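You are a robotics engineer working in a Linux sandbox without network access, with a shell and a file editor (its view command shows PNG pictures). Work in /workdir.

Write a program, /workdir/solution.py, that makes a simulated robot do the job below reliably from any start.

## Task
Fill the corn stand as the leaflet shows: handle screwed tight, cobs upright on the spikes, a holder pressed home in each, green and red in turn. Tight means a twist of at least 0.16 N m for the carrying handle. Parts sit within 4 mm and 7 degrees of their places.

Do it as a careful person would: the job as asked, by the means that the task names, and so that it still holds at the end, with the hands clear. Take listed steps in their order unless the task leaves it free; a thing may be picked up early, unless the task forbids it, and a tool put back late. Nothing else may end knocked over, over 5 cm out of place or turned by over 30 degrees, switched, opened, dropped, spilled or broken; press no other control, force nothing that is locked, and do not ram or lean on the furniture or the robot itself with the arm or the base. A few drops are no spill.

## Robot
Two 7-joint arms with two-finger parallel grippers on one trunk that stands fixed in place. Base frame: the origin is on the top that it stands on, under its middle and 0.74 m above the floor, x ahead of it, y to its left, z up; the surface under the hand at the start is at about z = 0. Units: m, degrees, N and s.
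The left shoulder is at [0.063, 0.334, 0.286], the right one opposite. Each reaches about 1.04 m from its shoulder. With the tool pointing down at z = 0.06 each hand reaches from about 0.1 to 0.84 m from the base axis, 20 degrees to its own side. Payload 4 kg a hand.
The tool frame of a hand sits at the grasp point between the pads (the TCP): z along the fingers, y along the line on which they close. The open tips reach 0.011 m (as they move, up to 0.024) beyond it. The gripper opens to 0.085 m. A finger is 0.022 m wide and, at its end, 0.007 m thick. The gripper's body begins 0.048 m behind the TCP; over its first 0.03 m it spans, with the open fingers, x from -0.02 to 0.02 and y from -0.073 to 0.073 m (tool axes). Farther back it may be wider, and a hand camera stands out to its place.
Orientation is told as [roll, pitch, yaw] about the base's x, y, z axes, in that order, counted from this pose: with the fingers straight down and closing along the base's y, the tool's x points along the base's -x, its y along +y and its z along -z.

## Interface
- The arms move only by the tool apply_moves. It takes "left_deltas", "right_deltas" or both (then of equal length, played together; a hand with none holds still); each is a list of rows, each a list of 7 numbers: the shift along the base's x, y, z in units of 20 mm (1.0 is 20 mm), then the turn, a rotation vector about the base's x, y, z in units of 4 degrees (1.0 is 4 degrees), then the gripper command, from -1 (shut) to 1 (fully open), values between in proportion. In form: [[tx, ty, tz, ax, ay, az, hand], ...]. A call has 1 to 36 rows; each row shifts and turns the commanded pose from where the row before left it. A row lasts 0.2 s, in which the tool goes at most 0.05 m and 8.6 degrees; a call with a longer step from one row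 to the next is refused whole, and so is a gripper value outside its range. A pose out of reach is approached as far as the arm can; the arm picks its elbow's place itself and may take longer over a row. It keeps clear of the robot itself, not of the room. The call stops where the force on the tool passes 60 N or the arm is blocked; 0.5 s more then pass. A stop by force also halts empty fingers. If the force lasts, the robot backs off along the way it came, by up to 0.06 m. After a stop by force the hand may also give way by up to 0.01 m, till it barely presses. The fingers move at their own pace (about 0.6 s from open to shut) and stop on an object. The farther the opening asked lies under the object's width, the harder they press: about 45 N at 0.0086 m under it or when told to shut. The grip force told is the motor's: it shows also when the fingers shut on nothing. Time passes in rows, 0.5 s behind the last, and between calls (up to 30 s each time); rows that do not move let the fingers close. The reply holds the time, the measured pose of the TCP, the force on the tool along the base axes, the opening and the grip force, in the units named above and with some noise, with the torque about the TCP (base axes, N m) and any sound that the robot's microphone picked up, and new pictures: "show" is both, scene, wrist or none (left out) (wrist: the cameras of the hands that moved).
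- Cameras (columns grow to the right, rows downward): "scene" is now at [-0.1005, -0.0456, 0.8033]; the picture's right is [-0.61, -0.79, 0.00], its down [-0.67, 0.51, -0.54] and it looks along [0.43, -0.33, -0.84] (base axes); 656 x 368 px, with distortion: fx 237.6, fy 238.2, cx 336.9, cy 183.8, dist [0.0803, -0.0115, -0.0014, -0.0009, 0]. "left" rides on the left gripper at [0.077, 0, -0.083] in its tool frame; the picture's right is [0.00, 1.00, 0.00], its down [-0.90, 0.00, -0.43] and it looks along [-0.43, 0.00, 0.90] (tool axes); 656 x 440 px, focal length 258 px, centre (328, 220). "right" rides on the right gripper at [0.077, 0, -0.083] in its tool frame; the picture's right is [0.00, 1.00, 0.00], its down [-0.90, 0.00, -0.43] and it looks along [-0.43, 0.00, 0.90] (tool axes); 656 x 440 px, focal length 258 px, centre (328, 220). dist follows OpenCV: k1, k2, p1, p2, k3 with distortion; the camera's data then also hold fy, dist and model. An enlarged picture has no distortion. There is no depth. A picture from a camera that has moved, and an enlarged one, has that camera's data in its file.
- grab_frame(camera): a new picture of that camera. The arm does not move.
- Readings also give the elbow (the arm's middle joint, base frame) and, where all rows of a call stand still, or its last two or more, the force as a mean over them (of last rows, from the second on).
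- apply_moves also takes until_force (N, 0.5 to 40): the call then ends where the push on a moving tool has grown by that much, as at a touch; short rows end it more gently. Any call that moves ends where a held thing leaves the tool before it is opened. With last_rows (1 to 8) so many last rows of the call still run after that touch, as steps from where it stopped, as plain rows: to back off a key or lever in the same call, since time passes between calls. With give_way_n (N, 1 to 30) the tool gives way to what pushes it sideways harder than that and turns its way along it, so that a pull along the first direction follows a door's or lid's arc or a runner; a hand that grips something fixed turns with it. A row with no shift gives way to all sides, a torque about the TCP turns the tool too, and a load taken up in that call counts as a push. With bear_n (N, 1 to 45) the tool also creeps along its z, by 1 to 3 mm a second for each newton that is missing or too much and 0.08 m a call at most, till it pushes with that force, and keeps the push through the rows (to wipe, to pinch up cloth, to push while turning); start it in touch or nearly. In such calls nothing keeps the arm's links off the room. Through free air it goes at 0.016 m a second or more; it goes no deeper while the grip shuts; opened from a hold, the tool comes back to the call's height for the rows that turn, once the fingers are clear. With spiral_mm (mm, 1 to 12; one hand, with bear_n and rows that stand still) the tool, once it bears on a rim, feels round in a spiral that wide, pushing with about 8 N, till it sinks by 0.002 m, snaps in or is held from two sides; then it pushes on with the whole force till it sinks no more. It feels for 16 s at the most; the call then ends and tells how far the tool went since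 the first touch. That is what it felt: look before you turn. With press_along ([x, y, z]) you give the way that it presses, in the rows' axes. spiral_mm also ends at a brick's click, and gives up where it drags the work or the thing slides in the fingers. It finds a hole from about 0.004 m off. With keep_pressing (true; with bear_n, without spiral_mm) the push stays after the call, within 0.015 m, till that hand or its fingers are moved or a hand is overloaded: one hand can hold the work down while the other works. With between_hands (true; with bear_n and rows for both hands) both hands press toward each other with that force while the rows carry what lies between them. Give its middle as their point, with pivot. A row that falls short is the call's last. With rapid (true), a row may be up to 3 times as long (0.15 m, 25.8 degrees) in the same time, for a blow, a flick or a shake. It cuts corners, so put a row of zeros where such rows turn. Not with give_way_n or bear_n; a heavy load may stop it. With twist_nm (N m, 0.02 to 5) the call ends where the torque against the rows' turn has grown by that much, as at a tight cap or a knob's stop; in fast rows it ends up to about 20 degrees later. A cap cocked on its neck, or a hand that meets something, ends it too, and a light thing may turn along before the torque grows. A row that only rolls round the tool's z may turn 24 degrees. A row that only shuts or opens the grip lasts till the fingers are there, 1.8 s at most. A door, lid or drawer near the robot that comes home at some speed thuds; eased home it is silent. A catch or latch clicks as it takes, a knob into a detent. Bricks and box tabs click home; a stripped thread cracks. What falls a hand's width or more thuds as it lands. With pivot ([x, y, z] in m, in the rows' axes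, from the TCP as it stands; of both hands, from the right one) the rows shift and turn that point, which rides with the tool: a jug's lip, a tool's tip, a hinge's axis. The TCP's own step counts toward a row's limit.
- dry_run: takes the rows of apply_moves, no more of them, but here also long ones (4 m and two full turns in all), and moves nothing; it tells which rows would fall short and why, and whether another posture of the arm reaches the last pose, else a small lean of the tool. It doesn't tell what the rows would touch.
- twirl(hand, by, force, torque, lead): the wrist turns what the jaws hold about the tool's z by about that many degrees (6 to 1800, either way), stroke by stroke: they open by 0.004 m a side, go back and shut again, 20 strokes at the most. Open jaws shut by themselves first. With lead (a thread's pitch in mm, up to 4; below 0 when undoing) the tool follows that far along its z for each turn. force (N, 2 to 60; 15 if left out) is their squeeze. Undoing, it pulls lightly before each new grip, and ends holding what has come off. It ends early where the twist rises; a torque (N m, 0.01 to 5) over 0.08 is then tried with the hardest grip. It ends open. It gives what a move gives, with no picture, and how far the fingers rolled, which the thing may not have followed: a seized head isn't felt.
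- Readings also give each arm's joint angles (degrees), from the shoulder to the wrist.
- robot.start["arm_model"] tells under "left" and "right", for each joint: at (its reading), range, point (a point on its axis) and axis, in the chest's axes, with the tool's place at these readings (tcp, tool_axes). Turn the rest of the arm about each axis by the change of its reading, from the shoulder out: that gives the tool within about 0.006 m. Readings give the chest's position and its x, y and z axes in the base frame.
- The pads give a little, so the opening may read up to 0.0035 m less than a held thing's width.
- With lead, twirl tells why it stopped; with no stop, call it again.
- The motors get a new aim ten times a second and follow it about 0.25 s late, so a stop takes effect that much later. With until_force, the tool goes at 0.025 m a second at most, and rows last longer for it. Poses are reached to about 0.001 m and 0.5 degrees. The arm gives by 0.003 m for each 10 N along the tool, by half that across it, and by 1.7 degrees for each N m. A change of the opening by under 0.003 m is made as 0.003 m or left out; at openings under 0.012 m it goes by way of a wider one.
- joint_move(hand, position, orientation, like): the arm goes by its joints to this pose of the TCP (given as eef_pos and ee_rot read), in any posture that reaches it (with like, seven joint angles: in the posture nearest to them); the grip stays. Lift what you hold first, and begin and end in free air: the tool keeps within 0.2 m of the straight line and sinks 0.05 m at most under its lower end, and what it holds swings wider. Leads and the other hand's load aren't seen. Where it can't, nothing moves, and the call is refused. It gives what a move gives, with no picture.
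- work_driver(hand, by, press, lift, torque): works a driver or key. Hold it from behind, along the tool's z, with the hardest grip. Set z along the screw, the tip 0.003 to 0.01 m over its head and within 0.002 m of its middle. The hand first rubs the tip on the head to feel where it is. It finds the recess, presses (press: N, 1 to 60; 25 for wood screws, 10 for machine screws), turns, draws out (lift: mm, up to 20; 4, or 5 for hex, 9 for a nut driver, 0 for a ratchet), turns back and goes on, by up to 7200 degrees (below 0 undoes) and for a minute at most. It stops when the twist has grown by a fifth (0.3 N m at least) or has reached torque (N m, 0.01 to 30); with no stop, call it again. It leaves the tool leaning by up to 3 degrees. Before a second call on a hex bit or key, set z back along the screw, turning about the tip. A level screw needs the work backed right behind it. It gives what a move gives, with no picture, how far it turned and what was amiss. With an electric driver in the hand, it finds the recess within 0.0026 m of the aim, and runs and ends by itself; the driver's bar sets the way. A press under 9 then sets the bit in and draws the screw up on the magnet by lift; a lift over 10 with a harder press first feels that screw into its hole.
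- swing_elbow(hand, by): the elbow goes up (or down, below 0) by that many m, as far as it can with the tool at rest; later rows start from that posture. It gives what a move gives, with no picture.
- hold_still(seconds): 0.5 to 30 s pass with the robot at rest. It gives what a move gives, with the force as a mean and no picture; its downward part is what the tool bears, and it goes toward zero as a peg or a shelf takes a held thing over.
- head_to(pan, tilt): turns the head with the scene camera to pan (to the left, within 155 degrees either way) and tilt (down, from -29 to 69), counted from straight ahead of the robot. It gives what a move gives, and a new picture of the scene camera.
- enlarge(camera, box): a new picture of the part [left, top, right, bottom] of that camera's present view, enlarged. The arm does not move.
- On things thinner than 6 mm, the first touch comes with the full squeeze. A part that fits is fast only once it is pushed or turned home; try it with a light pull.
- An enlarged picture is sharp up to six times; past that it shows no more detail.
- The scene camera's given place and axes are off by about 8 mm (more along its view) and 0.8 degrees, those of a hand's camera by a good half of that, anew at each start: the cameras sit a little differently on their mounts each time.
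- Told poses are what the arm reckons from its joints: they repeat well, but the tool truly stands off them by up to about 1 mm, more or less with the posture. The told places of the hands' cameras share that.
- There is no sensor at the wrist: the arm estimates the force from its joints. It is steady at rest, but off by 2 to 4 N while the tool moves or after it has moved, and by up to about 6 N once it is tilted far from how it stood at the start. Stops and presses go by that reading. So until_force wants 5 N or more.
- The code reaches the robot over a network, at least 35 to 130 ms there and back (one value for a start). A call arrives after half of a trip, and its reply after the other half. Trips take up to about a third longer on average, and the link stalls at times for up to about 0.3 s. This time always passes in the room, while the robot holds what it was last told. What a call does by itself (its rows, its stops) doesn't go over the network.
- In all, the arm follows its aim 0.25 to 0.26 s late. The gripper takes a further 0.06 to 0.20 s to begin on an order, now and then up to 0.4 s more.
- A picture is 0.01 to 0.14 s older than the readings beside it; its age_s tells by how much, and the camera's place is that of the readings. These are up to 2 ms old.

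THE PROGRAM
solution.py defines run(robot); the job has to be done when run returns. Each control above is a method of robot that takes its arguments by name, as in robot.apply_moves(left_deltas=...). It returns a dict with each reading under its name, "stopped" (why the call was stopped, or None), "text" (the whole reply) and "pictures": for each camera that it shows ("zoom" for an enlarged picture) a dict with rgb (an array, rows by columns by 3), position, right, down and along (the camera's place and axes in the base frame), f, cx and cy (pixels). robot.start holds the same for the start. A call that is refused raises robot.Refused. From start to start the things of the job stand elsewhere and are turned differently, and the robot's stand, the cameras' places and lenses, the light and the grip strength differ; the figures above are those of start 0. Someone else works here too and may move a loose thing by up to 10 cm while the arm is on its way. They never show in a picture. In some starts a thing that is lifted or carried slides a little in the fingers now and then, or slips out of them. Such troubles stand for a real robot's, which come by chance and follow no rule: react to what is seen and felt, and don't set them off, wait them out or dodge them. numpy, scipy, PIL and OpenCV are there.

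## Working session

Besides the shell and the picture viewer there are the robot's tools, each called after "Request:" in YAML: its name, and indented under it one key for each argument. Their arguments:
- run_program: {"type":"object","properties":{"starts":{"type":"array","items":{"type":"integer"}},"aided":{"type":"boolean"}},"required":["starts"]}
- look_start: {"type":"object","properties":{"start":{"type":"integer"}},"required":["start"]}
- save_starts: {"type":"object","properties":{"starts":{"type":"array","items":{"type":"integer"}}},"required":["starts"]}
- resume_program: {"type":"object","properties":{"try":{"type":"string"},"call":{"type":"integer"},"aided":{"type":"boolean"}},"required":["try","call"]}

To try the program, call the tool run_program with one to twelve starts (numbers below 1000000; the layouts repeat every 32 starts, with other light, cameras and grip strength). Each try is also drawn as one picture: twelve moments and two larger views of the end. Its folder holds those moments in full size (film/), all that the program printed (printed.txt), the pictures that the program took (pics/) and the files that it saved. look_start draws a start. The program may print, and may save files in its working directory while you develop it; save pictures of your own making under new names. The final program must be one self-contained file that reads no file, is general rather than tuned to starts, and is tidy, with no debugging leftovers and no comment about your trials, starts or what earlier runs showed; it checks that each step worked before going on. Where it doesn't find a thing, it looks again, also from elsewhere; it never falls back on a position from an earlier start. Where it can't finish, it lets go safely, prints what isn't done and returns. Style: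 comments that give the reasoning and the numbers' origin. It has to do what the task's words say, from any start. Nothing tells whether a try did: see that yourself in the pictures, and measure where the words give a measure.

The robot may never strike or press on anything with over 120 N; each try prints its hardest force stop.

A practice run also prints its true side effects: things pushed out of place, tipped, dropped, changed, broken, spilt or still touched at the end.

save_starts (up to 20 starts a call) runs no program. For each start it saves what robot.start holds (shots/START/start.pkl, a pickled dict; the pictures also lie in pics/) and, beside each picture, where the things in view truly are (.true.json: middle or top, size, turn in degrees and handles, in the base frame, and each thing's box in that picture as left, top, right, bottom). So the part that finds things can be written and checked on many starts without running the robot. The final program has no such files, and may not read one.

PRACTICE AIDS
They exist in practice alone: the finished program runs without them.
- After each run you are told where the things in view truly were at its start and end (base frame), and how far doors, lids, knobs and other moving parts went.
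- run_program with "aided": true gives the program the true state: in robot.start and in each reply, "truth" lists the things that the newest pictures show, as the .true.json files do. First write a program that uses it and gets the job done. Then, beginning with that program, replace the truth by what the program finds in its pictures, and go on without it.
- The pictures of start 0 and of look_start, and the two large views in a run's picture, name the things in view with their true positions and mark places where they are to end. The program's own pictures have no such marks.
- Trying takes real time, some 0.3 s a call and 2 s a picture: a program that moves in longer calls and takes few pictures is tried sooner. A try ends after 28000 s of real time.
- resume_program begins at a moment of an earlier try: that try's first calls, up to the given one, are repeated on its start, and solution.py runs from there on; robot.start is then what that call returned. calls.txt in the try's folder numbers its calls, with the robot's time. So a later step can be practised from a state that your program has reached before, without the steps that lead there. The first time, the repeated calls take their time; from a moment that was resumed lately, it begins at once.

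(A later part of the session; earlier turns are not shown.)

```bash
cd /workdir; cat src/e_plan.py
```

```text
# ---------------------------------------------------------------------------------------------
# Planning
# ---------------------------------------------------------------------------------------------
RISE = 0.09         # the hand comes and goes straight from this high: a cob then clears the others
SKIM = 0.001        # the least height of a fingertip over the floor; poses are good to 1 mm
END_TO_END = 0.75   # sine of the skew beyond which jaws hold a part's ends instead of turning it
WIDTH = {"handle": 0.0314, "cob": 0.042, "green": 0.0156, "red": 0.0156}

# A pose in which the hand works, with its opening, how much it is disliked, the width that it is to
# shut on, if any, and the joint angles at RISE over it.
Stop = namedtuple("Stop", "pose opening cost width posture", defaults=[None, None])
DETOUR = 2.0        # putting a part down on the way costs as much as a gap of 4 mm round the hand
BARRED = 30.0       # more than any usable stop costs
HANGING = np.array([0.0, 8.0, 0.0, 92.0, 0.0, 80.0, 0.0])       # the tool down, 0.34 m up
TUCKED = (-14.0, 0.0, 132.0)    # the wrist high and close in, with room to bend over the other way


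def cost_of(stop):
    return stop.cost if stop else np.inf


def barred(margin):
    """The cost that rules out a stop whose margin is used up; its slope leads a search back."""
    return BARRED - 1000 * margin if margin < 0 else 0.0


def pinch(rotation, point, width, inset, edge=0.0):
    """The pose that has a point between the pads, inset behind the tips and edge along its x."""
    return make_pose(rotation, point - rotation @ [edge, 0.0, tip_reach(width) - inset])


def over_floor(pose, floor, width, opening):
    """The pose, raised till the fingertips clear the floor all the way from open to shut."""
    corners = np.array([(x, side * (gap / 2 + 0.007), tip_reach(gap)) for x in (-PAD_HALF, PAD_HALF)
                        for side in (-1, 1) for gap in (width, opening)])
    return shifted(pose, max(floor + SKIM - transform(pose, corners)[:, 2].min(), 0.0) * UP)


def lying_grasp(part, rotation, opening):
    """The pose that takes a lying part across its body."""
    width = WIDTH[part.kind]
    if part.kind in COLOURS:
        # A corner of the pads goes 7 mm past the axis, and their edge stays 7 mm from the foot:
        # pads that caught the wider flange would let the holder swivel.
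        along = rotation[:, 2] @ part.axis
        down = unit(rotation[:, 2] - along * part.axis)
        square = rotation[:, 2] @ down
        corner = 0.007 + (2 * PAD_HALF * square if along < 0 else 0.0137 * along / square)
        pose = pinch(rotation, part.foot + corner * part.axis + 0.007 * down, width, 0.0,
                     np.sign(rotation[:, 0] @ down) * PAD_HALF)
    else:
        height = 0.05 if part.kind == "cob" else BELLY["handle"]
        pose = pinch(rotation, part.foot + height * part.axis, width, 0.012)
    return over_floor(pose, part.lowest, width, opening)


def seating_grasps(part):
    """The grasps from which a part can be set down upright."""
    width = WIDTH[part.kind]
    opening = width + 0.016
    if not part.upright:
        # What the hand does not lean here, it must lean at the seat; a third here suits both.
        return [Stop(lying_grasp(part, leaning(bearing(part.axis), -lean), opening), opening,
                     abs(lean - 33) / 12, width) for lean in range(10, 51, 5)]
    # The pads cover the part's top end. Only a hand straight over the handle can screw it in.
    height, inset, leans = {
        "handle": (BELLY["handle"], 0.019, [0]),
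        "cob": (0.053, 0.015, [0, 20, -20, 35, 50, 65]),
    }.get(part.kind, (0.023, 0.011, [0, 20, 40]))
    point = part.foot + height * part.axis
    # One that is propped up aslant is best taken so that it leans along the pads.
    return [Stop(pinch(leaning(side, lean), point, width, inset), opening,
                 abs(lean - 5) / 20 + 10 * abs(heading(side + 90) @ part.axis), width)
            for lean in leans for side in range(0, 360, 15)]


def shifting_grasp(part, skew, lean, roll=0.0, along=0.0, edge=0.0, inset=0.012):
    """A grasp that is only good for laying a lying part down elsewhere.

    The hand is turned by skew from closing across it. The pads take it at its belly or toward an
    end of its body (along, -1 to 1); turned nearly along it, they take it end to end.
    """
    side = bearing(part.axis) + skew
    rotation = turn(heading(side), roll) @ leaning(side, lean)
    radii, heights = np.transpose(part.shape)
    length, askew = norm(part.top - part.nose), abs(part.axis @ rotation[:, 1])
    if askew > END_TO_END:
        touched, width = np.array([part.nose, part.top]), min(length, FULLY_OPEN)
    else:
        height = np.interp(along, (-1, 0, 1), (0.008, BELLY[part.kind], heights[-1] - 0.008))
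        touched = np.array([part.foot + height * part.axis])
        width = 2 * np.interp(height, heights, radii)
    centre = touched.mean(axis=0)
    # The jaws have to clear as much of the part as they come down beside.
    points = np.vstack([*part.surface(), part.points()]) - centre
    across = points[np.abs(points @ heading(side)) < 0.025] @ rotation[:, 1]
    opening = np.ptp(across) + 0.007
    if opening > FULLY_OPEN:
        return None
    centre += rotation[:, 1] * (across.max() + across.min()) / 2
    pose = over_floor(pinch(rotation, centre, width, inset, edge), part.lowest, width, opening)
    # How far inside their outline the pads touch it. A cob's broad ends are hard to miss.
    x, _, z = transform(np.linalg.inv(pose), touched).T
    bite = min(PAD_HALF - np.abs(x).max(), tip_reach(width) - z.max())
    bite += 0.008 * (part.kind == "cob" and askew > END_TO_END)
    # Shutting jaws swing the ends of a part that lies askew to them.
    cost = (abs(lean) / 30 + abs(roll) / 8 + abs(along) + 50 * length * askew
            + 4 * ramp(bite, 0.007, 0.002) ** 2)
    return Stop(pose, opening, cost + barred(bite - 0.002), width)


def setting(held, foot, side):
    """The pose that has the held part upright at a place, with the camera toward a bearing."""
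    rotation = leaning(side, np.degrees(np.arctan2(held.axis[0], -held.axis[2])))
    return make_pose(rotation, foot - rotation @ held.foot)


class Planner:
    """Chooses grasps, postures and ways that the arm reaches and that keep off the room."""

    def __init__(self, kinematics, room):
        self.kinematics, self.room = kinematics, room
        self.failures = 0       # of the step in hand; they make the choice stray from the best
        self.knacks = []        # what searches for a grasp have found; tried before a new search

    def clearance(self, obstacles, q, opening, held=None):
        """The least gap between the obstacles and the hand, what it holds and the forearm."""
        pose, elbow, wrist = self.kinematics.forward(q)
        spine = np.linspace(pose[:3, 3], wrist, 8)
        gap = prism_distance(obstacles, np.linspace(wrist, elbow, 6)).min() - 0.07
        local = hand_points(round(opening * 1000))
        if held:
            local = np.vstack([local, held.points()])
            spine = np.vstack([spine, transform(pose, held.nose)])
        points = transform(pose, local)
        near = obstacles[prism_distance(obstacles, spine).min(axis=1) < 0.14]
        gaps = prism_distance(near, points).min(axis=0, initial=0.04)
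        # The fingertips may skim the table. The rest needs a berth that grows with its distance
        # from them, as errors of angle do.
        distance = norm(local - 0.02 * UP)
        gaps = np.minimum(gaps, points[:, 2] + 0.01) - 0.04 * np.maximum(distance - 0.03, 0)
        return min(gap, gaps.min())

    def priced(self, stop, obstacles, rise=RISE):
        """The stop in each posture that reaches it from above, dearer if it is tight or cramped."""
        for q in self.kinematics.postures(stop.pose):
            above = self.kinematics.continued(q, shifted(stop.pose, rise * UP))
            # With the wrist nearly straight, the tool can't follow a line.
            if above is None or min(abs(q[5]), abs(above[5])) < 10 or q[5] * above[5] < 0:
                continue
            gap = min(self.clearance(obstacles, at, stop.opening) for at in (q, above))
            if stop.width:      # the pads mustn't take a rim or a spike along with the part
                sweep = transform(stop.pose, swept(stop.opening, stop.width))
                gap = min(gap, prism_distance(obstacles, sweep).min())
            spare = min(self.kinematics.spare(q), self.kinematics.spare(above))
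            cost = stop.cost + 6 * ramp(gap, 0.010, 0.0) ** 2 + ramp(spare, 10, 0)
            yield stop._replace(cost=cost + barred(gap - 0.0005), posture=above)

    def usable(self, stop, obstacles, rise=RISE):
        return [way for way in self.priced(stop, obstacles, rise) if way.cost < BARRED]

    def best(self, stops, joints):
        """The cheapest stop, counting the way to it, or None."""
        def price(stop):
            return (stop.cost + np.abs(stop.posture - joints).max() / 120
                    + max(self.failures - 1, 0) * chance.random())

        chance = np.random.default_rng(self.failures)
        return min(stops, key=price, default=None)

    def choose(self, stops, obstacles, joints, rise=RISE):
        """The best of these stops that is usable, or None."""
        ways = []
        for stop in sorted(stops, key=cost_of):
            if stop.cost < min(map(cost_of, ways), default=np.inf) + 2:
                ways += self.usable(stop, obstacles, rise)
        return self.best(ways, joints)

    def set_down(self, held, foot, joints, obstacles):
        """How to set a held part upright at a place and let go of it, or None."""
        stops = [Stop(setting(held, foot, side), WIDTH[held.kind] + 0.010, 0.0)
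                 for side in range(0, 360, 10)]
        return self.choose(stops, obstacles, joints)

    def take(self, part, foot, joints):
        """How to take a part so that it can be set upright at a place, or None."""
        obstacles = self.room.obstacles(part)
        endings, options = {}, []
        for grasp in seating_grasps(part):
            for stop in self.usable(grasp, obstacles):
                held = part.moved(np.linalg.inv(stop.pose))
                lean = round(held.axis[0], 2)
                if lean not in endings:
                    endings[lean] = self.set_down(held, foot, joints, obstacles)
                if endings[lean]:
                    options.append(stop._replace(cost=stop.cost + endings[lean].cost))
        return self.best(options, joints)

    def difficulty(self, seat, filled=None):
        """What it costs to fill a seat among the filled ones, with a part that lies quite free."""
        part = resting(seat[0], np.zeros(3), 0.0, 0.0 if seat[0] in COLOURS else None)
        obstacles, least = self.room.obstacles(None, filled), np.inf
        for cost, pose in sorted({g.cost: g.pose for g in seating_grasps(part)}.items()):
            if cost < least:
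                stop = self.set_down(part.moved(np.linalg.inv(pose)), self.room.seated(seat).foot,
                                     HANGING, obstacles)
                least = min(least, cost + cost_of(stop))
        return least

    def order(self, seats):
        """The order in which to fill seats: last is the one that its neighbours hinder least."""
        rest, order = list(seats), []
        while rest:
            order.insert(0, min(rest, key=lambda seat: self.difficulty(
                seat, [other for other in rest if other != seat] + self.room.filled)))
            rest.remove(order[0])
        return order

    def awkwardness(self, part, filled=None):
        """The cost of the best grasp from which a part could be seated."""
        obstacles = self.room.obstacles(part, filled)
        return cost_of(self.choose(seating_grasps(part), obstacles, HANGING))

    def shifting(self, part, joints, filled=None, thorough=True):
        """How to take a part in any way at all, or None. A holder can't be stood elsewhere."""
        def price(values):
            grasp = shifting_grasp(part, *values)
            return min(map(cost_of, self.priced(grasp, obstacles) if grasp else []), default=999)

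        def best_of(choices):
            grasps = [shifting_grasp(part, *values) for values in choices]
            return self.choose(filter(None, grasps), obstacles, joints)

        obstacles = self.room.obstacles(part, filled)
        if part.upright:
            return self.choose(seating_grasps(part) * (part.kind not in COLOURS), obstacles, joints)
        plain = itertools.product((0, 180), range(-45, 46, 15))
        stop = best_of([*plain, *self.knacks[-4:]])
        # Wedged against something, it leaves the hand only a few narrow ways. Seek them out.
        for skew in (0, 180, 90, 270):
            if thorough and cost_of(stop) > 4:
                bounds = [(skew - 50, skew + 50), (-60, 60), (-20, 20), (-1, 1), (-0.012, 0.012),
                          (0.0, 0.016)]
                self.knacks.append(differential_evolution(price, bounds, popsize=5, maxiter=20,
                                                          polish=False, seed=self.failures).x)
                stop = min(stop, best_of(self.knacks[-1:]), key=cost_of)
        return stop

    def hems_in(self, seat, part):
        """Whether filling a seat would make it hard to get at a lying part that is free now."""
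        def effort(filled):
            direct = self.awkwardness(part, filled)
            if direct < DETOUR:
                return direct
            plain = self.shifting(part, HANGING, filled, thorough=False)
            return min(direct, DETOUR + cost_of(plain))

        if part.upright or norm(part.middle - self.room.seated(seat).foot) > 0.2:
            return False
        later = effort(self.room.filled + [seat])
        return (later > 2 * DETOUR and later >= effort(self.room.filled) + 0.5
                and bool(self.shifting(part, HANGING)))

    def lay_down(self, part, grasp, joints):
        """Where to lay a part, as it lay in this grasp, so that it is easy to seat; or None."""
        obstacles, options = self.room.obstacles(), []
        below = at_height(part.middle, part.lowest)
        for spot, yaw in itertools.product(self.room.free_spots()[:12], range(0, 360, 30)):
            motion = turn_about(below, turn(UP, yaw), spot - below)
            stops = self.usable(grasp._replace(pose=motion @ grasp.pose, cost=0.0), obstacles)
            later = self.awkwardness(part.moved(motion), ALL_SEATS) if stops else np.inf
            options += [stop._replace(cost=stop.cost + 2 * later) for stop in stops if later < 3]
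        return self.best(options, joints)

    def viewpoint(self, point, joints, held, sides=range(0, 360, 30), slant=0.0, distance=0.36):
        """Where to look down on a point, so that it shows well above the fingers, or None."""
        stops = []
        for side, extra in itertools.product(sides, (0, 10, -10, 20, -20, 30)):
            rotation = leaning(side, slant + extra + 10)
            eye = point - distance * leaning(side, slant + extra)[:, 2]
            stops.append(Stop(make_pose(rotation, eye - rotation @ CAMERA_AT), FULLY_OPEN,
                              abs(extra) / 10))
        obstacles = self.room.obstacles()
        ways = [way for stop in stops for way in self.usable(stop, obstacles, 0.0)
                if self.clearance(obstacles, way.posture, FULLY_OPEN, held) > 0.015]
        return self.best(ways, joints)

    def route(self, start, goal, opening, held):
        """Postures that lead from one to the other clear of the room: direct, or by higher ones."""
        def raised(q, height):
            pose = self.kinematics.forward(q)[0]
            above = self.kinematics.continued(q, shifted(pose, height * UP))
            return [] if above is None else [above]

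        def high(q):
            tucked = np.array([q[0], *TUCKED, *q[4:]])
            return [[top] for top in (*np.linspace(q, tucked, 5)[1:], (q[0], *HANGING[1:6], q[6]))]

        @lru_cache(maxsize=None)
        def effort(a, b):
            # Seconds at 20 degrees a second; a part is carried by a short and low way, too.
            length = norm(np.diff(self.kinematics.track(a, b), axis=0)).sum()
            return 0.5 + np.abs(np.subtract(b, a)).max() / 20 + 20 * length * bool(held)

        @lru_cache(maxsize=None)
        def clear(a, b, berth):
            path = np.linspace(a, b, int(np.abs(np.subtract(b, a)).max() / 3) + 2)
            return all(self.clearance(obstacles, q, opening, held) > berth for q in path)

        obstacles = self.room.obstacles()
        ends = min(self.clearance(obstacles, q, opening, held) for q in (start, goal))
        leaving, arriving = ([[], raised(q, 0.07), raised(q, 0.15)]
                             + [raised(q, 0.07) + top for top in high(q)] for q in (start, goal))
        ways = [list(map(tuple, (start, *a, *b, *c[::-1], goal))) for a, b, c
                in itertools.product(leaving, [[], *high((start + goal) / 2)], arriving)]
        ways.sort(key=lambda way: sum(map(effort, way, way[1:])))
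        for berth, way in itertools.product(np.minimum((0.02, 0.004), ends - 0.003), ways):
            steps = list(zip(way, way[1:]))
            if all(clear(a, b, berth) for a, b in steps):
                return [q for a, b in steps for q in self.legs(np.array(a), np.array(b))]
        raise Trouble("no clear way for the arm")

    def legs(self, start, goal):
        """Halve a move by the joints till it neither bulges nor sags more than the robot allows."""
        track = self.kinematics.track(start, goal)
        bulge = norm(track - np.linspace(track[0], track[-1], len(track))).max()
        if bulge < 0.12 and track[:, 2].min() > track[[0, -1], 2].min() - 0.025:
            return [goal]
        return self.legs(start, (start + goal) / 2) + self.legs((start + goal) / 2, goal)
```

```bash
cd /workdir; ls runs/036_start1023; cat runs/036_start1023/printed.txt | cut -c1-160; grep -n "passed its limit" runs/036_start1023/log.txt | cut -c1-220; cat dev/x_inj.py
```

```text
calls.txt
film.png
jm.pkl
log.pkl
log.txt
printed.txt
solution.py
inject seat handle
Trouble: the handle part slipped out of the fingers
inject lift cob
Trouble: the cob part slipped out of the fingers
inject lift cob
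Trouble: the cob part slipped out of the fingers
inject travel green
Trouble: the green part slipped out of the fingers
inject travel green
Trouble: the green part slipped out of the fingers
inject lift green
Trouble: the green part slipped out of the fingers
inject travel red
Trouble: the red part slipped out of the fingers
Trouble: stopped (right hand): the force on the tool passed its limit at 79 N (the readings are from after the stop); the commanded pose is now the measured one
inject lift red
Trouble: the red part slipped out of the fingers
Done: the handle is tight, and all cobs and holders show in their places.
t 1869 cpu 163 pics 168
899:  1450    STOP joint_move stopped (right hand): the force on the tool passed its limit at 79 N (the readings are from after the stop); the commanded pose is now the measured on
900:  1452   !travel Trouble('stopped (right hand): the force on the tool passed its limit at 79 N (the readings are from after the stop); the commanded pose is now the measured one')
901:  1452  !insert Trouble('stopped (right hand): the force on the tool passed its limit at 79 N (the readings are from after the stop); the commanded pose is now the measured one')
902:  1452 !fill Trouble('stopped (right hand): the force on the tool passed its limit at 79 N (the readings are from after the stop); the commanded pose is now the measured one')
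904:  1452  STOP apply_moves stopped in row 1 (right hand): the force on the tool passed its limit at 75 N (the readings are from after the stop); the commanded pose is now the me
import os
_rng=np.random.default_rng(int(os.getcwd().split('start')[-1])); _mode=[None]; _cnt={}
def _drop(J,v):
    A=J.arm; _log('INJECT',_mode[0],J.held.moved(A.pose)); print('inject',_mode[0],J.held.kind); _mode[0]=None
    A.jaws=A.opening+.005; A.line(shifted(A.aim,v+1e-5),max(norm(v)/3,1e-3)); A.line(shifted(A.aim,.03*UP),.012); A.grip(0.); J.check_hold('left the tool')
_p=Job.pick; _r=Job.rise; _s=Job.swing; _l=Job.lower
def pick(J,part,plan):
    k=part.kind; _cnt[k]=_cnt.get(k,0)+1; p=(.6 if _cnt[k]==1 else 0) if k=='handle' else .25
    _mode[0]=_rng.choice(['lift','travel','seat'],p=[.35,.55,.1]) if _rng.random()<p else None
    return _p(J,part,plan)
def rise(J,h=RISE):
    if J.held and _mode[0]=='lift': _r(J,_rng.uniform(.02,.08)); _drop(J,.02*UP+.003*heading(_rng.uniform(0,360)))
    return _r(J,h)
def swing(J,a,b,goal=None):
    if J.held and _mode[0]=='travel':
        f=_rng.uniform(.1,.9); _s(J,a,a+f*(b-a)); F=J.kinematics.forward
        _drop(J,.02*unit(F(a+(f+.02)*(b-a))[0][:3,3]-F(a+f*(b-a))[0][:3,3]))
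    return _s(J,a,b,goal)
def lower(J,goal):
    if J.held and _mode[0]=='seat': J.arm.line(shifted(goal,_rng.uniform(.03,.08)*UP),.005); _drop(J,0*UP)
    return _l(J,goal)
Job.pick,Job.rise,Job.swing,Job.lower=pick,rise,swing,lower
```

```bash
cd /workdir; cat src/d_room.py
```

```text
# ---------------------------------------------------------------------------------------------
# What stands where
# ---------------------------------------------------------------------------------------------
# The least match by which a thing counts as seen: about half of what the real one gives.
LEAST_MATCH = {"handle": 0.42, "cob": 0.38, "green": 0.45, "red": 0.45,
               "stand": 0.15, "tray": 0.35, "block": 0.5}
FAINT, SURE = 0.3, 0.65     # from afar, a part that matches between these needs a closer look
TOP_MARK = {"handle": BELLY["handle"], "cob": COB_HEIGHT}       # heights of the knob and the core
IN_SEAT = 0.25      # at a seat, a part matches by 0.4 even in glare, and an empty seat by 0.1


def blur(image, width):
    return cv2.GaussianBlur(image, (0, 0), width / CELL)


def peaks(image, least):
    """The ground points at which an image of the ground has a peak, the highest first."""
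    found = (image == cv2.dilate(image, np.ones((11, 11)))) & (image > least)
    return GROUND[found][np.argsort(-image[found])]


def seen(thing):
    return thing.match > LEAST_MATCH[thing.kind]


class Room:
    """The map. A seat on the stand is named (kind of part, number of the spike)."""

    def __init__(self, shoulder):
        # The robot's own columns, with the berth that the arm gives them: two arms and the head.
        self.columns = [prism(shoulder, 0.34, 0.06), prism(shoulder * [1, -1, 1], 0.8, 0.1),
                        prism((-0.08, 0.0), 0.9, 0.08)]
        self.shoulder = shoulder
        self.scenery = list(self.columns)
        self.bare = None        # how far round each point of the ground there is nothing but wood
        self.far_end = None     # the x of the leaflet's foot, beyond which the view is poor
        self.slabs = {}
        self.loose = []
        self.filled = []

    @property
    def stand(self):
        return self.slabs["stand"]

    def seated(self, seat):
        """The part as it is to end in a seat."""
        kind, spike = seat
        if kind == "handle":
            return Part(kind, at_height(self.stand.middle, HUB_TOP), UP)
        foot = transform(self.stand.pose, SPIKE_RING * heading(45.0 * spike))
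        return Part(kind, at_height(foot, PLATE_TOP + (kind != "cob") * COB_HEIGHT), UP)

    def waiting_handle(self):
        return Part("handle", transform(self.slabs["block"].pose, BLOCK_PEG), UP)

    def locate(self, view, pixel, height):
        """The point that a pixel shows if it is so high over the floor there, and that floor."""
        floors = [slab.prisms()[0] for slab in self.slabs.values()]
        floors += [self.seated(seat).prism() for seat in self.filled
                   if seat[0] == "cob" and height < BELLY["red"]]   # a holder may lie on a cob
        floor = max([piece.height for piece in floors
                     if footprint_distance(piece, view.on_level(pixel, piece.height + height)) < 0],
                    default=0.0)
        return view.on_level(pixel, floor + height), floor

    def furniture(self):
        return [piece for slab in self.slabs.values() for piece in slab.prisms()]

    def obstacles(self, part=None, filled=None):
        """All but this part as prisms, with these seats filled (or those that are by now)."""
        prisms = self.furniture()
        if "stand" in self.slabs:
            prisms += [prism(self.seated(("cob", k)).foot, SPIKE_TOP, 0.005) for k in range(8)]
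            prisms += [self.seated(seat).prism() for seat in filled or self.filled]
        prisms += [other.prism() for other in self.loose if other is not part]
        return np.array(self.scenery + prisms)

    def showing(self, views, point):
        """The views in which neither the hand nor the scenery hides a point."""
        def shows(view):
            if np.isnan(sample(view.colour, view.project(point)[None, None])).any():
                return False
            return prism_distance(self.scenery, np.linspace(point, view.eye, 60)).min() > -0.012
        return [view for view in views if shows(view)]

    def map_scenery(self, views):
        """Find the walls ahead and on the right, where the wood ends, and the leaflets."""
        self.bare = CELL * ndimage.distance_transform_edt(mosaic(views, "timber", GROUND) > 0.2)
        x, y, _ = GROUND[(self.bare > 0.04) & (GROUND[..., 0] > 0.15)].T
        ahead, right = x[y < 0].max(initial=0) + 0.03, y.min(initial=0) - 0.03
        # The leaflet's foot is a long edge across the top, with the paper on its far side.
        form = FORMS["leaflet"]
        width = 2 * form.half[1]
        strip = cv2.blur(mosaic(views, "leaflet", GROUND), (round(width / CELL), 15))
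        guesses = [Slab("leaflet", make_pose(np.eye(3), foot))
                   for foot in peaks(np.roll(strip, -8, axis=0) - np.roll(strip, 8, axis=0), 0.1)
                   if 0.3 < foot[0] < ahead - 0.1 and right + width / 2 < foot[1] < -width / 2]
        leaflet = best_fit(views, needed(guesses[:10], "leaflet"), 0.06)
        self.far_end = leaflet.middle[0]
        back = leaflet.middle + 0.2 * leaflet.pose[:3, 0]
        # Another job's leaflet stands in line with it, where the wood to its left ends.
        left = y[np.abs(x - leaflet.middle[0] - 0.08) < CELL].max(initial=right) + 0.03
        self.scenery = [
            *self.columns,
            prism((ahead + 1, 0.0), 2.0, half=(1.0, 3.0)),
            prism((0.0, right - 1), 2.0, half=(3.0, 1.0)),
            prism(back, form.height + 0.02, 0.005, (0.2, width / 2), bearing(leaflet.pose[:3, 0]),
                  form.slant),
            prism((back[0], left + 1), form.height + 0.02, 0.0, (0.2, 1.0), 0.0, form.slant)]

    def place_slab(self, views, kind):
        """Search all the top that the arm works on for the stand or the tray."""
        look = mosaic(views, kind, GROUND + FORMS[kind].height * UP)
        patches = (blur(look, 0.05) - 0.7 * blur(look, 0.12)) * (norm(GROUND - self.shoulder) < 0.8)
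        spots = [spot for spot in peaks(patches, 0.02) if self.showing(views, spot)][:3]
        rotations = [turn(UP, yaw) for yaw in range(0, 180, 30)]
        if kind == "stand":     # its round rim tells no turn
            rotations = [self.stand.pose[:3, :3] if kind in self.slabs else np.eye(3)]
        fits = [best_fit(self.showing(views, spot),
                         [Slab(kind, make_pose(rotation, spot)) for rotation in rotations], 0.04)
                for spot in spots]
        self.slabs[kind] = max(needed(list(filter(seen, fits)), kind), key=lambda slab: slab.match)

    def place_block(self, views):
        """Find the block by the pattern of its holes; its outline tells which way round it is."""
        guesses = [guess for view in views for guess in hole_patterns(view)
                   if self.showing([view], guess.middle)]
        fits = [fit(self.showing(views, guess.middle), guess, 0.006, finest=0.001)
                for guess in guesses]
        scores = {block: block.match + guess.match for block, guess in zip(fits, guesses)
                  if seen(block)}
        block = max(needed(scores, "block"), key=scores.get)
        steps = np.arange(-0.006, 0.006, 0.0005)
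        poses = [block.pose @ make_pose(turn(UP, yaw), (x, y, 0.0))
                 for yaw, x, y in itertools.product(np.arange(-2, 2.1, 0.5), steps, steps)]
        darkness = mosaic(self.showing(views, block.middle) or views, "dark",
                          np.array([transform(pose, BLOCK_HOLES) for pose in poses]))
        self.slabs["block"] = replace(block, pose=poses[np.argmax(darkness.sum(axis=1))])

    def map_furniture(self, views):
        self.map_scenery(views)
        self.place_slab(views, "stand")
        self.place_slab(views, "tray")
        self.place_block(views)

    def add(self, part):
        """Map a loose part. Walls are mapped on the near side, but can't be nearer than it is."""
        self.loose.append(part)
        gaps = prism_distance(self.scenery, part.surface()).min(axis=1)
        self.scenery = [piece._replace(radius=piece.radius + min(gap, 0.0))
                        for piece, gap in zip(self.scenery, gaps)]

    def neighbours(self, parts):
        """The other loose parts that are within a hand's half width of these."""
        return [other for other in self.loose if other not in parts
                and any(norm(other.belly - part.belly) < 0.08 for part in parts)]

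    def free_spots(self, part=None):
        """Bare places for a part, the roomiest at a handy reach first."""
        spots = GROUND[::8, ::8].reshape(-1, 3)
        space = np.minimum(footprint_distance(self.obstacles(part), spots).min(axis=0),
                           self.bare[::8, ::8].ravel())
        # The floor behind the arms and a board beyond the tray are of wood too.
        space[(spots[:, 0] < self.shoulder[0] + 0.03) | (spots[:, 0] > self.far_end)] = 0
        space[spots[:, 1] > max(slab.middle[1] for slab in self.slabs.values()) + 0.1] = 0
        reach = norm((spots - self.shoulder)[:, :2])
        order = np.argsort(ramp(space, 0.1, 0.0) + 2 * np.abs(reach - 0.42))
        return [spots[k] for k in order if space[k] > 0.04]

    def topmost(self):
        """For each spike, the kind of thing that tops it."""
        return {**dict.fromkeys(range(8), "spike"),
                **{spike: kind for kind, spike in self.filled if kind != "handle"}}

    def align_stand(self, view, stand):
        """Turn the stand till its spikes, or what tops them, agree with a view."""
        angles = np.arange(0.0, 360.0, 0.25)
        ring = transform(stand.pose, SPIKE_RING * heading(angles))[None]

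        def trace(kind):
            if kind == "spike":
                band = ring + unit(ring - stand.middle) * np.arange(-4, 5)[:, None, None] * 0.0005
                return np.tanh(3 * glint(view, band + SPIKE_TOP * UP).max(axis=0))
            part = resting(kind, stand.middle, self.seated((kind, 0)).foot[2])
            return contrast(view, part, np.pad(ring[0] - stand.middle, ((0, 0), (0, 3))), 0.002)

        kinds = self.topmost()
        traces = {kind: trace(kind) for kind in set(kinds.values())}
        score = sum(np.roll(traces[kinds[spike]], -spike * len(angles) // 8) for spike in kinds)
        # Of turns that look alike, the smallest keeps the spikes' numbers.
        best = np.argmax(score - np.abs(wrap(angles)) / 45)
        return replace(stand, pose=stand.pose @ make_pose(turn(UP, angles[best]), np.zeros(3)))

    def landmarks(self, view):
        """Where the spikes, or what tops them, are mapped and where they show: (count, 2, 3)."""
        pairs = []
        for spike, kind in self.topmost().items():
            if kind == "spike":
                tip = at_height(self.seated(("cob", spike)).foot, SPIKE_TOP)
                pairs += [(tip, point) for point in spike_tip(view, tip)]
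            else:
                part = self.seated((kind, spike))
                found = fit([view], part, 0.006)
                pairs += [(part.foot, found.foot)] * int(found.match > IN_SEAT)
        return np.reshape(pairs, (-1, 2, 3))

    def measure_stand(self, view):
        """Map the stand by a view from above: roughly by its rim, then by its landmarks.

        Gives whether most of these then agree.
        """
        before = self.stand
        self.slabs["stand"] = self.align_stand(view, fit([view], before, 0.012))
        mapped, shown = np.moveaxis(self.landmarks(view), 1, 0)

        def motion(x):
            return turn_about(self.stand.middle, turn(UP, x[2]), [x[0], x[1], 0.0])

        if len(mapped) >= 5:
            x = least_squares(lambda x: (transform(motion(x), mapped) - shown).ravel() / 0.0005,
                              np.zeros(3), loss="soft_l1", x_scale="jac").x
            if np.sum(norm(transform(motion(x), mapped) - shown) < 0.002) >= 5:
                self.slabs["stand"] = self.stand.moved(motion(x))
                return True
        self.slabs["stand"] = before
        return False

    def shows_filled(self, view, seat, within):
        """Whether a view from above shows a seat's part so near to its place."""
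        wanted = self.seated(seat)
        found = fit([view], wanted, 0.006)
        return found.match > IN_SEAT and norm(found.foot - wanted.foot) < within

    def is_stuck(self, part):
        """Whether a holder stands beside the block's holes, so with its pin in the wood."""
        holes = transform(self.slabs["block"].pose, BLOCK_HOLES)
        return (part.kind in COLOURS and part.upright and self.slabs["block"].covers(part.foot)
                and norm((holes - part.foot)[:, :2]).min() > 0.003)     # the holes' radius

    def admits(self, views, part, others=()):
        """Whether a part can be real: of its own colour, and neither print nor another's edge."""
        if part.kind == "handle" and mosaic(views, "knob", part.belly[None, None]) < 0.2:
            return False
        return (prism_distance(self.scenery, part.points()).min() > -0.015
                and all(norm(part.middle - other.middle) > 1.4 * part.radius for other in others))

    def find(self, views, kind):
        """All that may be a part of a kind and isn't on the map, the best match first."""
        if kind != "handle":
            return self.follow_hints(views, kind, [True] * (kind == "cob") + [False])
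        waiting = self.waiting_handle()
        handle = fit(self.showing(views, waiting.foot) or views, waiting, 0.004)
        if seen(handle):
            return [handle]
        guesses = [guess for guess in ranked(lying_handles(views, self.scenery))
                   if prism_distance(self.furniture(), guess.points()).min() > -0.005]
        lying = [best_fit(self.showing(views, guess.middle) or views, [guess], 0.012)
                 for guess in guesses[:6]]
        return ranked(ranked(part for part in lying if self.admits(views, part))[:2]
                      + self.follow_hints(views, kind, [True]))

    def follow_hints(self, views, kind, passes):
        """Fit parts where they may show; each pass goes by their tops (true) or their bellies."""
        known, found = [*map(self.seated, self.filled), *self.loose], []
        for by_top, view in itertools.product(passes, views):
            for pixel in hints(view, kind, by_top):
                taken = [part.surface() for part in known + found if part.kind == kind]
                if sample(np.float32(view.mask(taken, 3)), pixel[None, None]).item() != 0:
                    continue
                guesses = self.guesses(view, pixel, kind, by_top)
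                showing = self.showing(views, guesses[0].belly)
                if view in showing:
                    part = best_fit(showing, guesses, 0.012)
                    if part.match > FAINT and self.admits(showing, part, known + found):
                        found.append(part)
        return ranked(found)

    def guesses(self, view, pixel, kind, by_top=False):
        """The ways in which a part may rest where a pixel shows its belly, or its top."""
        standing = resting(kind, *self.locate(view, pixel, (TOP_MARK if by_top else BELLY)[kind]))
        if by_top:
            return [standing]
        place = self.locate(view, pixel, standing.radius)
        lying = [resting(kind, *place, way) for way in range(0, 360, 30)]
        if kind in COLOURS and not self.slabs["block"].covers(standing.foot):
            return lying        # a holder stands only with its pin in the block
        return lying + [standing]


def hints(view, kind, by_top):
    """The pixels that may show the belly of a part, or the knob or core of one that stands."""
    def look(name, width):
        return blur(np.nan_to_num(sample(view.looks[name], pixels)), width)

    radius = SHAPES[kind][0][0]
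    rise = (TOP_MARK[kind] if by_top else radius) * UP
    pixels = view.project(GROUND + rise)
    if kind == "handle":
        spots = peaks(look("pale", 0.03) - look("pale", 0.009), 0.12)
    elif by_top:
        spots = peaks((look("pale", 0.006) - look("pale", 0.011)) * look("cob", 0.01) ** 2, 0.01)
    else:
        spots = peaks(look(kind, 0.7 * radius), 0.3)
    return view.project(spots + rise)


def lying_handles(views, scenery):
    """For each way of lying, the handle where the views best show a shaft that ends in a knob."""
    @lru_cache(maxsize=None)
    def layer(look, level):
        points = GROUND + level * CELL * UP
        free = prism_distance(scenery, points).min(axis=0).reshape(GROUND.shape[:2]) > 0
        return blur(mosaic(views, look, points) * free, 0.006 if look == "knob" else 0.002)

    def shown(look, point):
        x, y, z = np.round(point / CELL).astype(int)
        return np.roll(layer(look, z), (-x, -y), axis=(0, 1))

    floors = np.arange(0.0, 0.035, 0.008)       # an end that juts over an edge rises above it
    for under_foot, under_knob, way in itertools.product(floors, floors[:4], range(0, 360, 5)):
        part = resting("handle", np.zeros(3), under_foot, way)
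        part = replace(part, axis=unit(part.belly + (under_knob - under_foot) * UP - part.foot))
        shaft = [shown("shaft", part.foot + up * part.axis) for up in np.linspace(0.02, 0.1, 6)]
        score = (shown("knob", part.belly) * np.prod(shaft, axis=0) ** 0.5).ravel()
        place = GROUND.reshape(-1, 3)[score.argmax()]
        yield Part("handle", part.foot + place, part.axis, score.max())


def hole_patterns(view):
    """The block where a view shows its holes best, once for each way round."""
    def best(yaw):
        cells = np.round(BLOCK_HOLES @ turn(UP, yaw).T / CELL).astype(int)
        score = sum(np.roll(specks, -cell[:2], axis=(0, 1)) for cell in cells).ravel()
        pose = make_pose(turn(UP, yaw), GROUND.reshape(-1, 3)[score.argmax()])
        return Slab("block", pose, score.max())

    pixels = view.project(GROUND + FORMS["block"].height * UP)
    dark = np.nan_to_num(sample(view.looks["dark"], pixels))
    specks = np.clip(dark - cv2.medianBlur(dark, 5), -0.2, 0.2)
    # Print has darker specks than the holes are, but no calm wood round them.
    specks = np.minimum(blur(specks, 0.002), 0.08) - blur(np.abs(specks), 0.012)
    return [max(map(best, range(first, first + 180, 2)), key=lambda slab: slab.match)
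            for first in (0, 180)]


def glint(view, points):
    """How much each point of a grid shines out of its surroundings, as a spike's flat tip does."""
    size = 0.0008 * view.scale(points.mean(axis=(0, 1)))
    near, wide = (cv2.GaussianBlur(view.colour[..., 1], (0, 0), k * size) for k in (0.8, 2.0))
    return np.nan_to_num(sample(np.log(near / wide), view.project(points)))


def spike_tip(view, near):
    """A list of the spike's tip that shows within 5 mm of a point, empty if none does."""
    points = near + np.moveaxis(np.mgrid[-50:51, -50:51, 0:1], 0, -1)[:, :, 0] * 0.0001
    shine = glint(view, points)
    if shine.max() < 0.1:
        return []
    weights = np.maximum(shine - 0.7 * shine.max(), 0)
    return [np.average(points.reshape(-1, 3), axis=0, weights=weights.ravel())]


def calibrate(views, stand):
    """Find the camera's mount, with the stand's place, from where several views show the spikes.

    Gives the mount, the stand and the typical miss that is left (m).
    """
    tips = SPIKE_RING * heading(np.arange(8) * 45.0) + SPIKE_TOP * UP
    hub = FORMS["stand"].height * UP
    sightings = []
    for view in views:
        # The rim takes up most of a view's error, which leaves each tip close to its place.
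        local = fit([view], stand, 0.03, shifts=(EX, EY, UP))
        found = [(transform(local.pose, hub), hub)] * int(seen(local))
        for tip in tips if view.scale(stand.middle) > 1000 else ():
            found += [(point, tip) for point in spike_tip(view, transform(local.pose, tip))]
        sightings += [(view.told, unit(point - view.eye) @ view.pose[:3, :3], target)
                      for point, target in found]
    if len(sightings) < 24:
        raise Trouble("the spikes don't show")
    told, rays, targets = map(np.array, zip(*sightings))

    def unpack(x):
        return (make_pose(cv2.Rodrigues(x[3:6])[0], x[:3]),
                stand.pose @ make_pose(turn(UP, x[8]), [x[6], x[7], 0.0]))

    def misses(x):
        mount, pose = unpack(x)
        eyes = told @ mount
        return np.cross(transform(pose, targets) - eyes[:, :3, 3],
                        np.einsum("nij,nj->ni", eyes[:, :3, :3], rays))

    # A sighting is good to 0.4 pixels; the mount is said to be off by some 5 mm (more along the
    # view) and half a degree.
    error = 0.0015 * norm(told[:, :3, 3] - stand.middle)[:, None]
    spread = np.array([0.005, 0.005, 0.01, 0.008, 0.008, 0.008])
    x = least_squares(lambda x: np.append(misses(x) / error, x[:6] / spread), np.zeros(9),
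                      loss="soft_l1", x_scale="jac").x
    mount, pose = unpack(x)
    return mount, replace(stand, pose=pose), np.median(norm(misses(x)))
```

```bash
cd /workdir; sed -n 850,925p runs/036_start1023/log.txt | grep -v PIC | sed 's/  */ /g' | cut -c1-200; cat dev/wrap.py
```

```text
 1390 !fill Trouble('the red part slipped out of the fingers')
 1390 >back_off
 1393 back_off -> None
 1397 travel Stop([ 201.3 -411.6 264.9] z[ 0.15 0.09 -0.98] cam30 op85 c0.0) 0.0000 -> None
 1397 inspect_stand -> view stand([ 254.4 -381.3] -4.9 m0.49)
 1397 review ('red', 5) -> [1]
 1397 >map_room
 1404 travel Stop([ 141. -747.5 392.2] z[ 0.08 -0.41 -0.91] cam-79 op85 c0.0) 0.0000 -> None
 1406 travel Stop([ 294.2 -652.5 404.9] z[ 0.1 -0.14 -0.98] cam-54 op85 c0.0) 0.0000 -> None
 1408 travel Stop([ 431.9 -536.2 392.2] z[ 0.37 -0.2 -0.91] cam-29 op85 c0.0) 0.0000 -> None
 1410 travel Stop([ 458.4 -323. 404.9] z[ 0.17 0. -0.98] cam1 op85 c0.0) 0.0000 -> None
 1413 travel Stop([ 424.4 -111. 392.2] z[ 0.36 0.22 -0.91] cam31 op85 c0.0) 0.0000 -> None
 1415 travel Stop([253.1 18.6 404.9] z[ 0.08 0.15 -0.98] cam61 op85 c0.0) 0.0000 -> None
 1423 travel Stop([ 220.3 -328.4 264.9] z[ 0.09 -0.15 -0.98] cam-60 op85 c0.0) 0.0000 -> None
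 1423 inspect_stand -> view stand([ 253.4 -380.9] -4.8 m0.50)
 1423 map_room -> None
 1423 stand([ 253.4 -380.9] -4.8 m0.50)
 1423 tray([ 313. -122.] 174.0 m0.84)
 1423 block([ 314.5 -609.5] 0.0 m0.83)
 1423 red([ 441.6 -559.4 10.8] [ 0.712 0.691 -0.122] m0.80)
 1423 red([ 415.6 -634.9 10.8] [ 0.52 0.846 -0.122] m0.78)
 1423 red([ 528.9 -762.8 10.8] [-0.984 -0.13 -0.122] m0.75)
 1423 >fill ('red', 5)
 1423 >fetch ('red', 5)
 1423 >pick red([ 528.9 -762.8 10.8] [-0.984 -0.13 -0.122] m0.75) plan
 1433 travel Stop([ 498.8 -766.8 27. ] z[ 0.57 0.08 -0.82] cam-172 op32 c0.6) -> None
 1433 look_again red([ 528.9 -762.8 10.8] [-0.984 -0.13 -0.122] m0.75) -> red([ 531. -762.2 10.8] [-0.985 -0.124 -0.122] m0.82)
 1434 travel Stop([ 500.9 -766. 27. ] z[ 0.57 0.07 -0.82] cam-173 op32 c0.6) -> None
 1440 lower [ 500.9 -766. 27. ] -> -0.0003 at [ 501.1 -765.8 26.7] F [-2. 3. 2.] op 31.2
 1442 seize red([ 528.9 -762.8 10.8] [-0.984 -0.13 -0.122] m0.75) plan -> (Part(kind='red', foot=array([ 0.531 , -0.7622, 0.0108]), axis=array([-0.9848, -0.1241, -0.1219]), match=np.float64(0.82179450
 [-0.1025, 0.9921, 0.0717, -0.766 ],
 [-0.5736, 0. , -0.8192, 0.027 ],
 [ 0. , 0. , 0. , 1. ]]), opening=0.0316, cost=np.float64(0.6340429752695401), width=0.0156, posture=array([-59.9738, 45.0316, 0. , 87.5396, -49.4271, 44.1 , -77.2269])))
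 1444 rise 0.0900 -> None at [ 501.1 -765.6 116.5] F [-1. 5. 3.] op 15.3
 1444 pick -> None held red([-15.6 -0. 30.4] [ 0.884 0. -0.468] m0.82)
 1444 fetch -> None
 1444 >insert ('red', 5)
 1448 JM refused [-66. 15. 4. 110. -5. 14. -55.] [-80. -14. 0. 132. 51. -17. -43.]
 1448 JM odd [-66. 15. 4. 110. -5. 14. -55.] [-75. 1. 0. 121. 26. -1. -51.] [-74. 0. 2. 121. 15. -2. -41.] dt 2.6 e 12.6
 1450 JM odd [-74. 0. 2. 121. 15. -2. -41.] [-80. -14. 0. 132. 51. -17. -43.] [-59. -1. 1. 123. 11. -2. -35.] dt 1.3 e 133.0
 1450 STOP joint_move stopped (right hand): the force on the tool passed its limit at 79 N (the readings are from after the stop); the commanded pose is now the measured on
 1452 !travel Trouble('stopped (right hand): the force on the tool passed its limit at 79 N (the readings are from after the stop); the commanded pose is now the measured one')
 1452 !insert Trouble('stopped (right hand): the force on the tool passed its limit at 79 N (the readings are from after the stop); the commanded pose is now the measured one')
 1452 !fill Trouble('stopped (right hand): the force on the tool passed its limit at 79 N (the readings are from after the stop); the commanded pose is now the measured one')
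 1452 >back_off
 1452 STOP apply_moves stopped in row 1 (right hand): the force on the tool passed its limit at 75 N (the readings are from after the stop); the commanded pose is now the me
 1453 JM refused [-56. 7. 9. 125. 9. -4. -33.] [-60. 45. 0. 88. -49. 44. -77.]
 1459 travel Stop([ 500.9 -766. 27. ] z[ 0.57 0.07 -0.82] cam-173 op32 c0.6) -> None
 1465 lower [ 500.9 -766. 27. ] -> -0.0003 at [ 501.1 -765.7 26.7] F [-1. 3. 4.] op 15.3
 1469 rise 0.0900 -> None at [ 500.9 -765.1 116.5] F [-2. 4. 2.] op 32.1
 1469 put_down Stop([ 500.9 -766. 27. ] z[ 0.57 0.07 -0.82] cam-173 op32 c0.6) -> None
 1469 back_off -> None
 1475 travel Stop([ 306.6 -350.2 264.9] z[-0.15 -0.09 -0.98] cam-150 op85 c0.0) 0.0000 -> None
 1475 inspect_stand -> view stand([ 253.7 -380.5] -4.9 m0.48)
 1475 review ('red', 5) -> [1]
 1475 >map_room
 1485 travel Stop([367.5 36.6 404.9] z[ 0.11 0.13 -0.98] cam50 op85 c0.0) 0.0000 -> None
 1488 travel Stop([ 534.7 -157.2 392.2] z[ 0.4 0.14 -0.91] cam20 op85 c0.0) 0.0000 -> None
 1490 travel Stop([ 531.2 -413.1 404.9] z[ 0.17 -0.03 -0.98] cam-10 op85 c0.0) 0.0000 -> None
 1493 travel Stop([ 447. -654.8 392.2] z[ 0.32 -0.27 -0.91] cam-40 op85 c0.0) 0.0000 -> None
 1495 travel Stop([ 262.2 -763.7 404.9] z[ 0.07 -0.16 -0.98] cam-65 op85 c0.0) 0.0000 -> None


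# ======================= development wrapper =======================
import pickle, sys, time, traceback, copy
np.set_printoptions(precision=4, suppress=True, linewidth=200)
_run = run
_L = []; _M = []; _F = []; _D = [0]; _J = []
def _fmt(x):
    if isinstance(x, Part): return '%s(%s %s m%.2f)' % (x.kind, (x.foot*1000).round(1), x.axis.round(3), x.match)
    if isinstance(x, Slab): return '%s(%s %.1f m%.2f)' % (x.kind, (x.middle[:2]*1000).round(1), bearing(x.pose[:3, 0]), x.match)
    if isinstance(x, Stop): return 'Stop(%s z%s cam%.0f op%.0f c%.1f)' % ((x.pose[:3, 3]*1000).round(1), x.pose[:3, 2].round(2), bearing(x.pose[:3, 0]), x.opening*1000, x.cost)
    if isinstance(x, View): return 'view'
    if callable(x): return getattr(x, '__name__', '?')
    if isinstance(x, np.ndarray): return str((x[:3, 3]*1000).round(1)) if x.shape == (4, 4) else str(x) if x.size < 8 else '[..]'
    if isinstance(x, float): return '%.4f' % x
    if isinstance(x, list): return '[%d]' % len(x)
    return str(x)
def _log(*a):
    _F[0].write('%6.0f %s%s\n' % (_J[0].arm.reading.get('t', 0) if _J else 0, ' '*_D[0], ' '.join(map(_fmt, a)))); _F[0].flush()
def _trace(name):
    f = getattr(Job, name)
    def g(self, *a, **k):
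        big = name in _BIG
        if big: _log('>'+name, *a)
        _D[0] += 1
        try: r = f(self, *a, **k)
        except Exception as e:
            _D[0] -= 1; _log('!'+name, repr(e)[:200]); raise
        _D[0] -= 1
        arm = self.arm; extra = []
        if name in ('lower', 'press', 'rise', 'screw_tight'): extra = ['at', arm.pose, 'F', arm.force.round(0), 'op %.1f' % (arm.opening*1000)]
        if name in ('measure_held', 'pick'): extra = ['held', self.held]
        if name in ('inspect_stand', 'calibrate_camera'): extra = [self.room.stand]
        if name == 'calibrate_camera': extra += [self.camera.mount]
        _log(name, *(() if big else a), '->', r, *extra)
        if name == 'map_room':
            for x in [*self.room.slabs.values(), *self.room.loose]: _log('     ', x)
        return r
    g.__name__ = name
    setattr(Job, name, g)
_BIG = ('fill', 'shift', 'insert', 'map_room', 'back_off', 'pick', 'fetch')
for _n in (*_BIG, 'lower', 'press', 'rise', 'calibrate_camera', 'inspect_stand', 'review', 'look_again', 'measure_held', 'locate_seat', 'screw_tight', 'put_down', 'travel', 'stand_in_place', 'examine', 'seize', 'free_holders'):
    if hasattr(Job, _n): _trace(_n)
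_fit = fit
def fit(views, thing, *a, **k):
    r = _fit(views, thing, *a, **k); c = sys._getframe(1).f_code.co_name
    if hasattr(Job, c): _log('fit', c, r, 'd', ((r.middle-thing.middle)*1000).round(1))
    return r
class _Robot:
    def __init__(s, r): s.r = r; s.n = 0
    def __getattr__(s, k):
        f = getattr(s.r, k)
        if k in ('start', 'Refused'): return f
        def g(*a, **kw):
            s.n += 1
            if k == 'joint_move':
                A = _J[0].arm; q0 = A.joints; t0 = A.reading['t']; like = np.array(kw['like'])
                try: r = f(*a, **kw)
                except Exception:
                    s.n -= 1; _M.append((q0, like, None, 0, 0)); _log('JM refused', q0.round(0), like.round(0)); raise
                q1 = np.array(r['right_joint angles']); e = norm(np.array(r['right_eef_pos'])-kw['position']); _M.append((q0, like, q1, r['t']-t0, e))
                if np.abs(q1-like).max() > 12 or e > .003: _log('JM odd', q0.round(0), like.round(0), q1.round(0), 'dt %.1f e %.1f' % (r['t']-t0, e*1000))
            else: r = f(*a, **kw)
            if r.get('stopped') and 'as much as' not in r['stopped']: _log('STOP', k, r['stopped'][:150])
            snd = [l for l in r['text'].splitlines() if 'sound' in l.lower() or 'heard' in l.lower()]
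            if snd: _log('SOUND', snd[0], kw.get('bear_n', ''))
            if k == 'twirl' or 'spiral_mm' in kw: _log(k, ' | '.join(r['text'].splitlines()[-4:]))
            if k in ('grab_frame', 'enlarge'):
                J = _J[0]; fr = sys._getframe(1); st = []
                while fr: st.append(fr.f_code.co_name); fr = fr.f_back
                tag = [x for x in st if x != 'g'][1]
                _L.append(dict(tag=tag, call=s.n, tool=J.arm.pose, opening=J.arm.opening, truth=r.get('truth'), mount=J.camera.mount, gains=J.camera.gains,
                               held=J.held and vars(J.held), filled=list(J.room.filled), slabs={k: v.pose for k, v in J.room.slabs.items()}, loose=[vars(p) for p in J.room.loose], scenery=list(np.array(J.room.scenery)), joints=J.arm.joints))
                _log('PIC', s.n, tag)
            return r
        return g
_init = Job.__init__
def _i(self, robot): _init(self, robot); _J[:] = [self]
Job.__init__ = _i
def run(robot):
    _F[:] = [open('log.txt', 'w')]; t = time.process_time()
    try: _run(_Robot(robot))
    except Exception: traceback.print_exc(limit=-3, file=sys.stdout)
    pickle.dump(_L, open('log.pkl', 'wb')); pickle.dump(_M, open('jm.pkl', 'wb'))
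    print('t %.0f cpu %.0f pics %d' % (_J[0].arm.reading['t'], time.process_time()-t, len(_L)))
```

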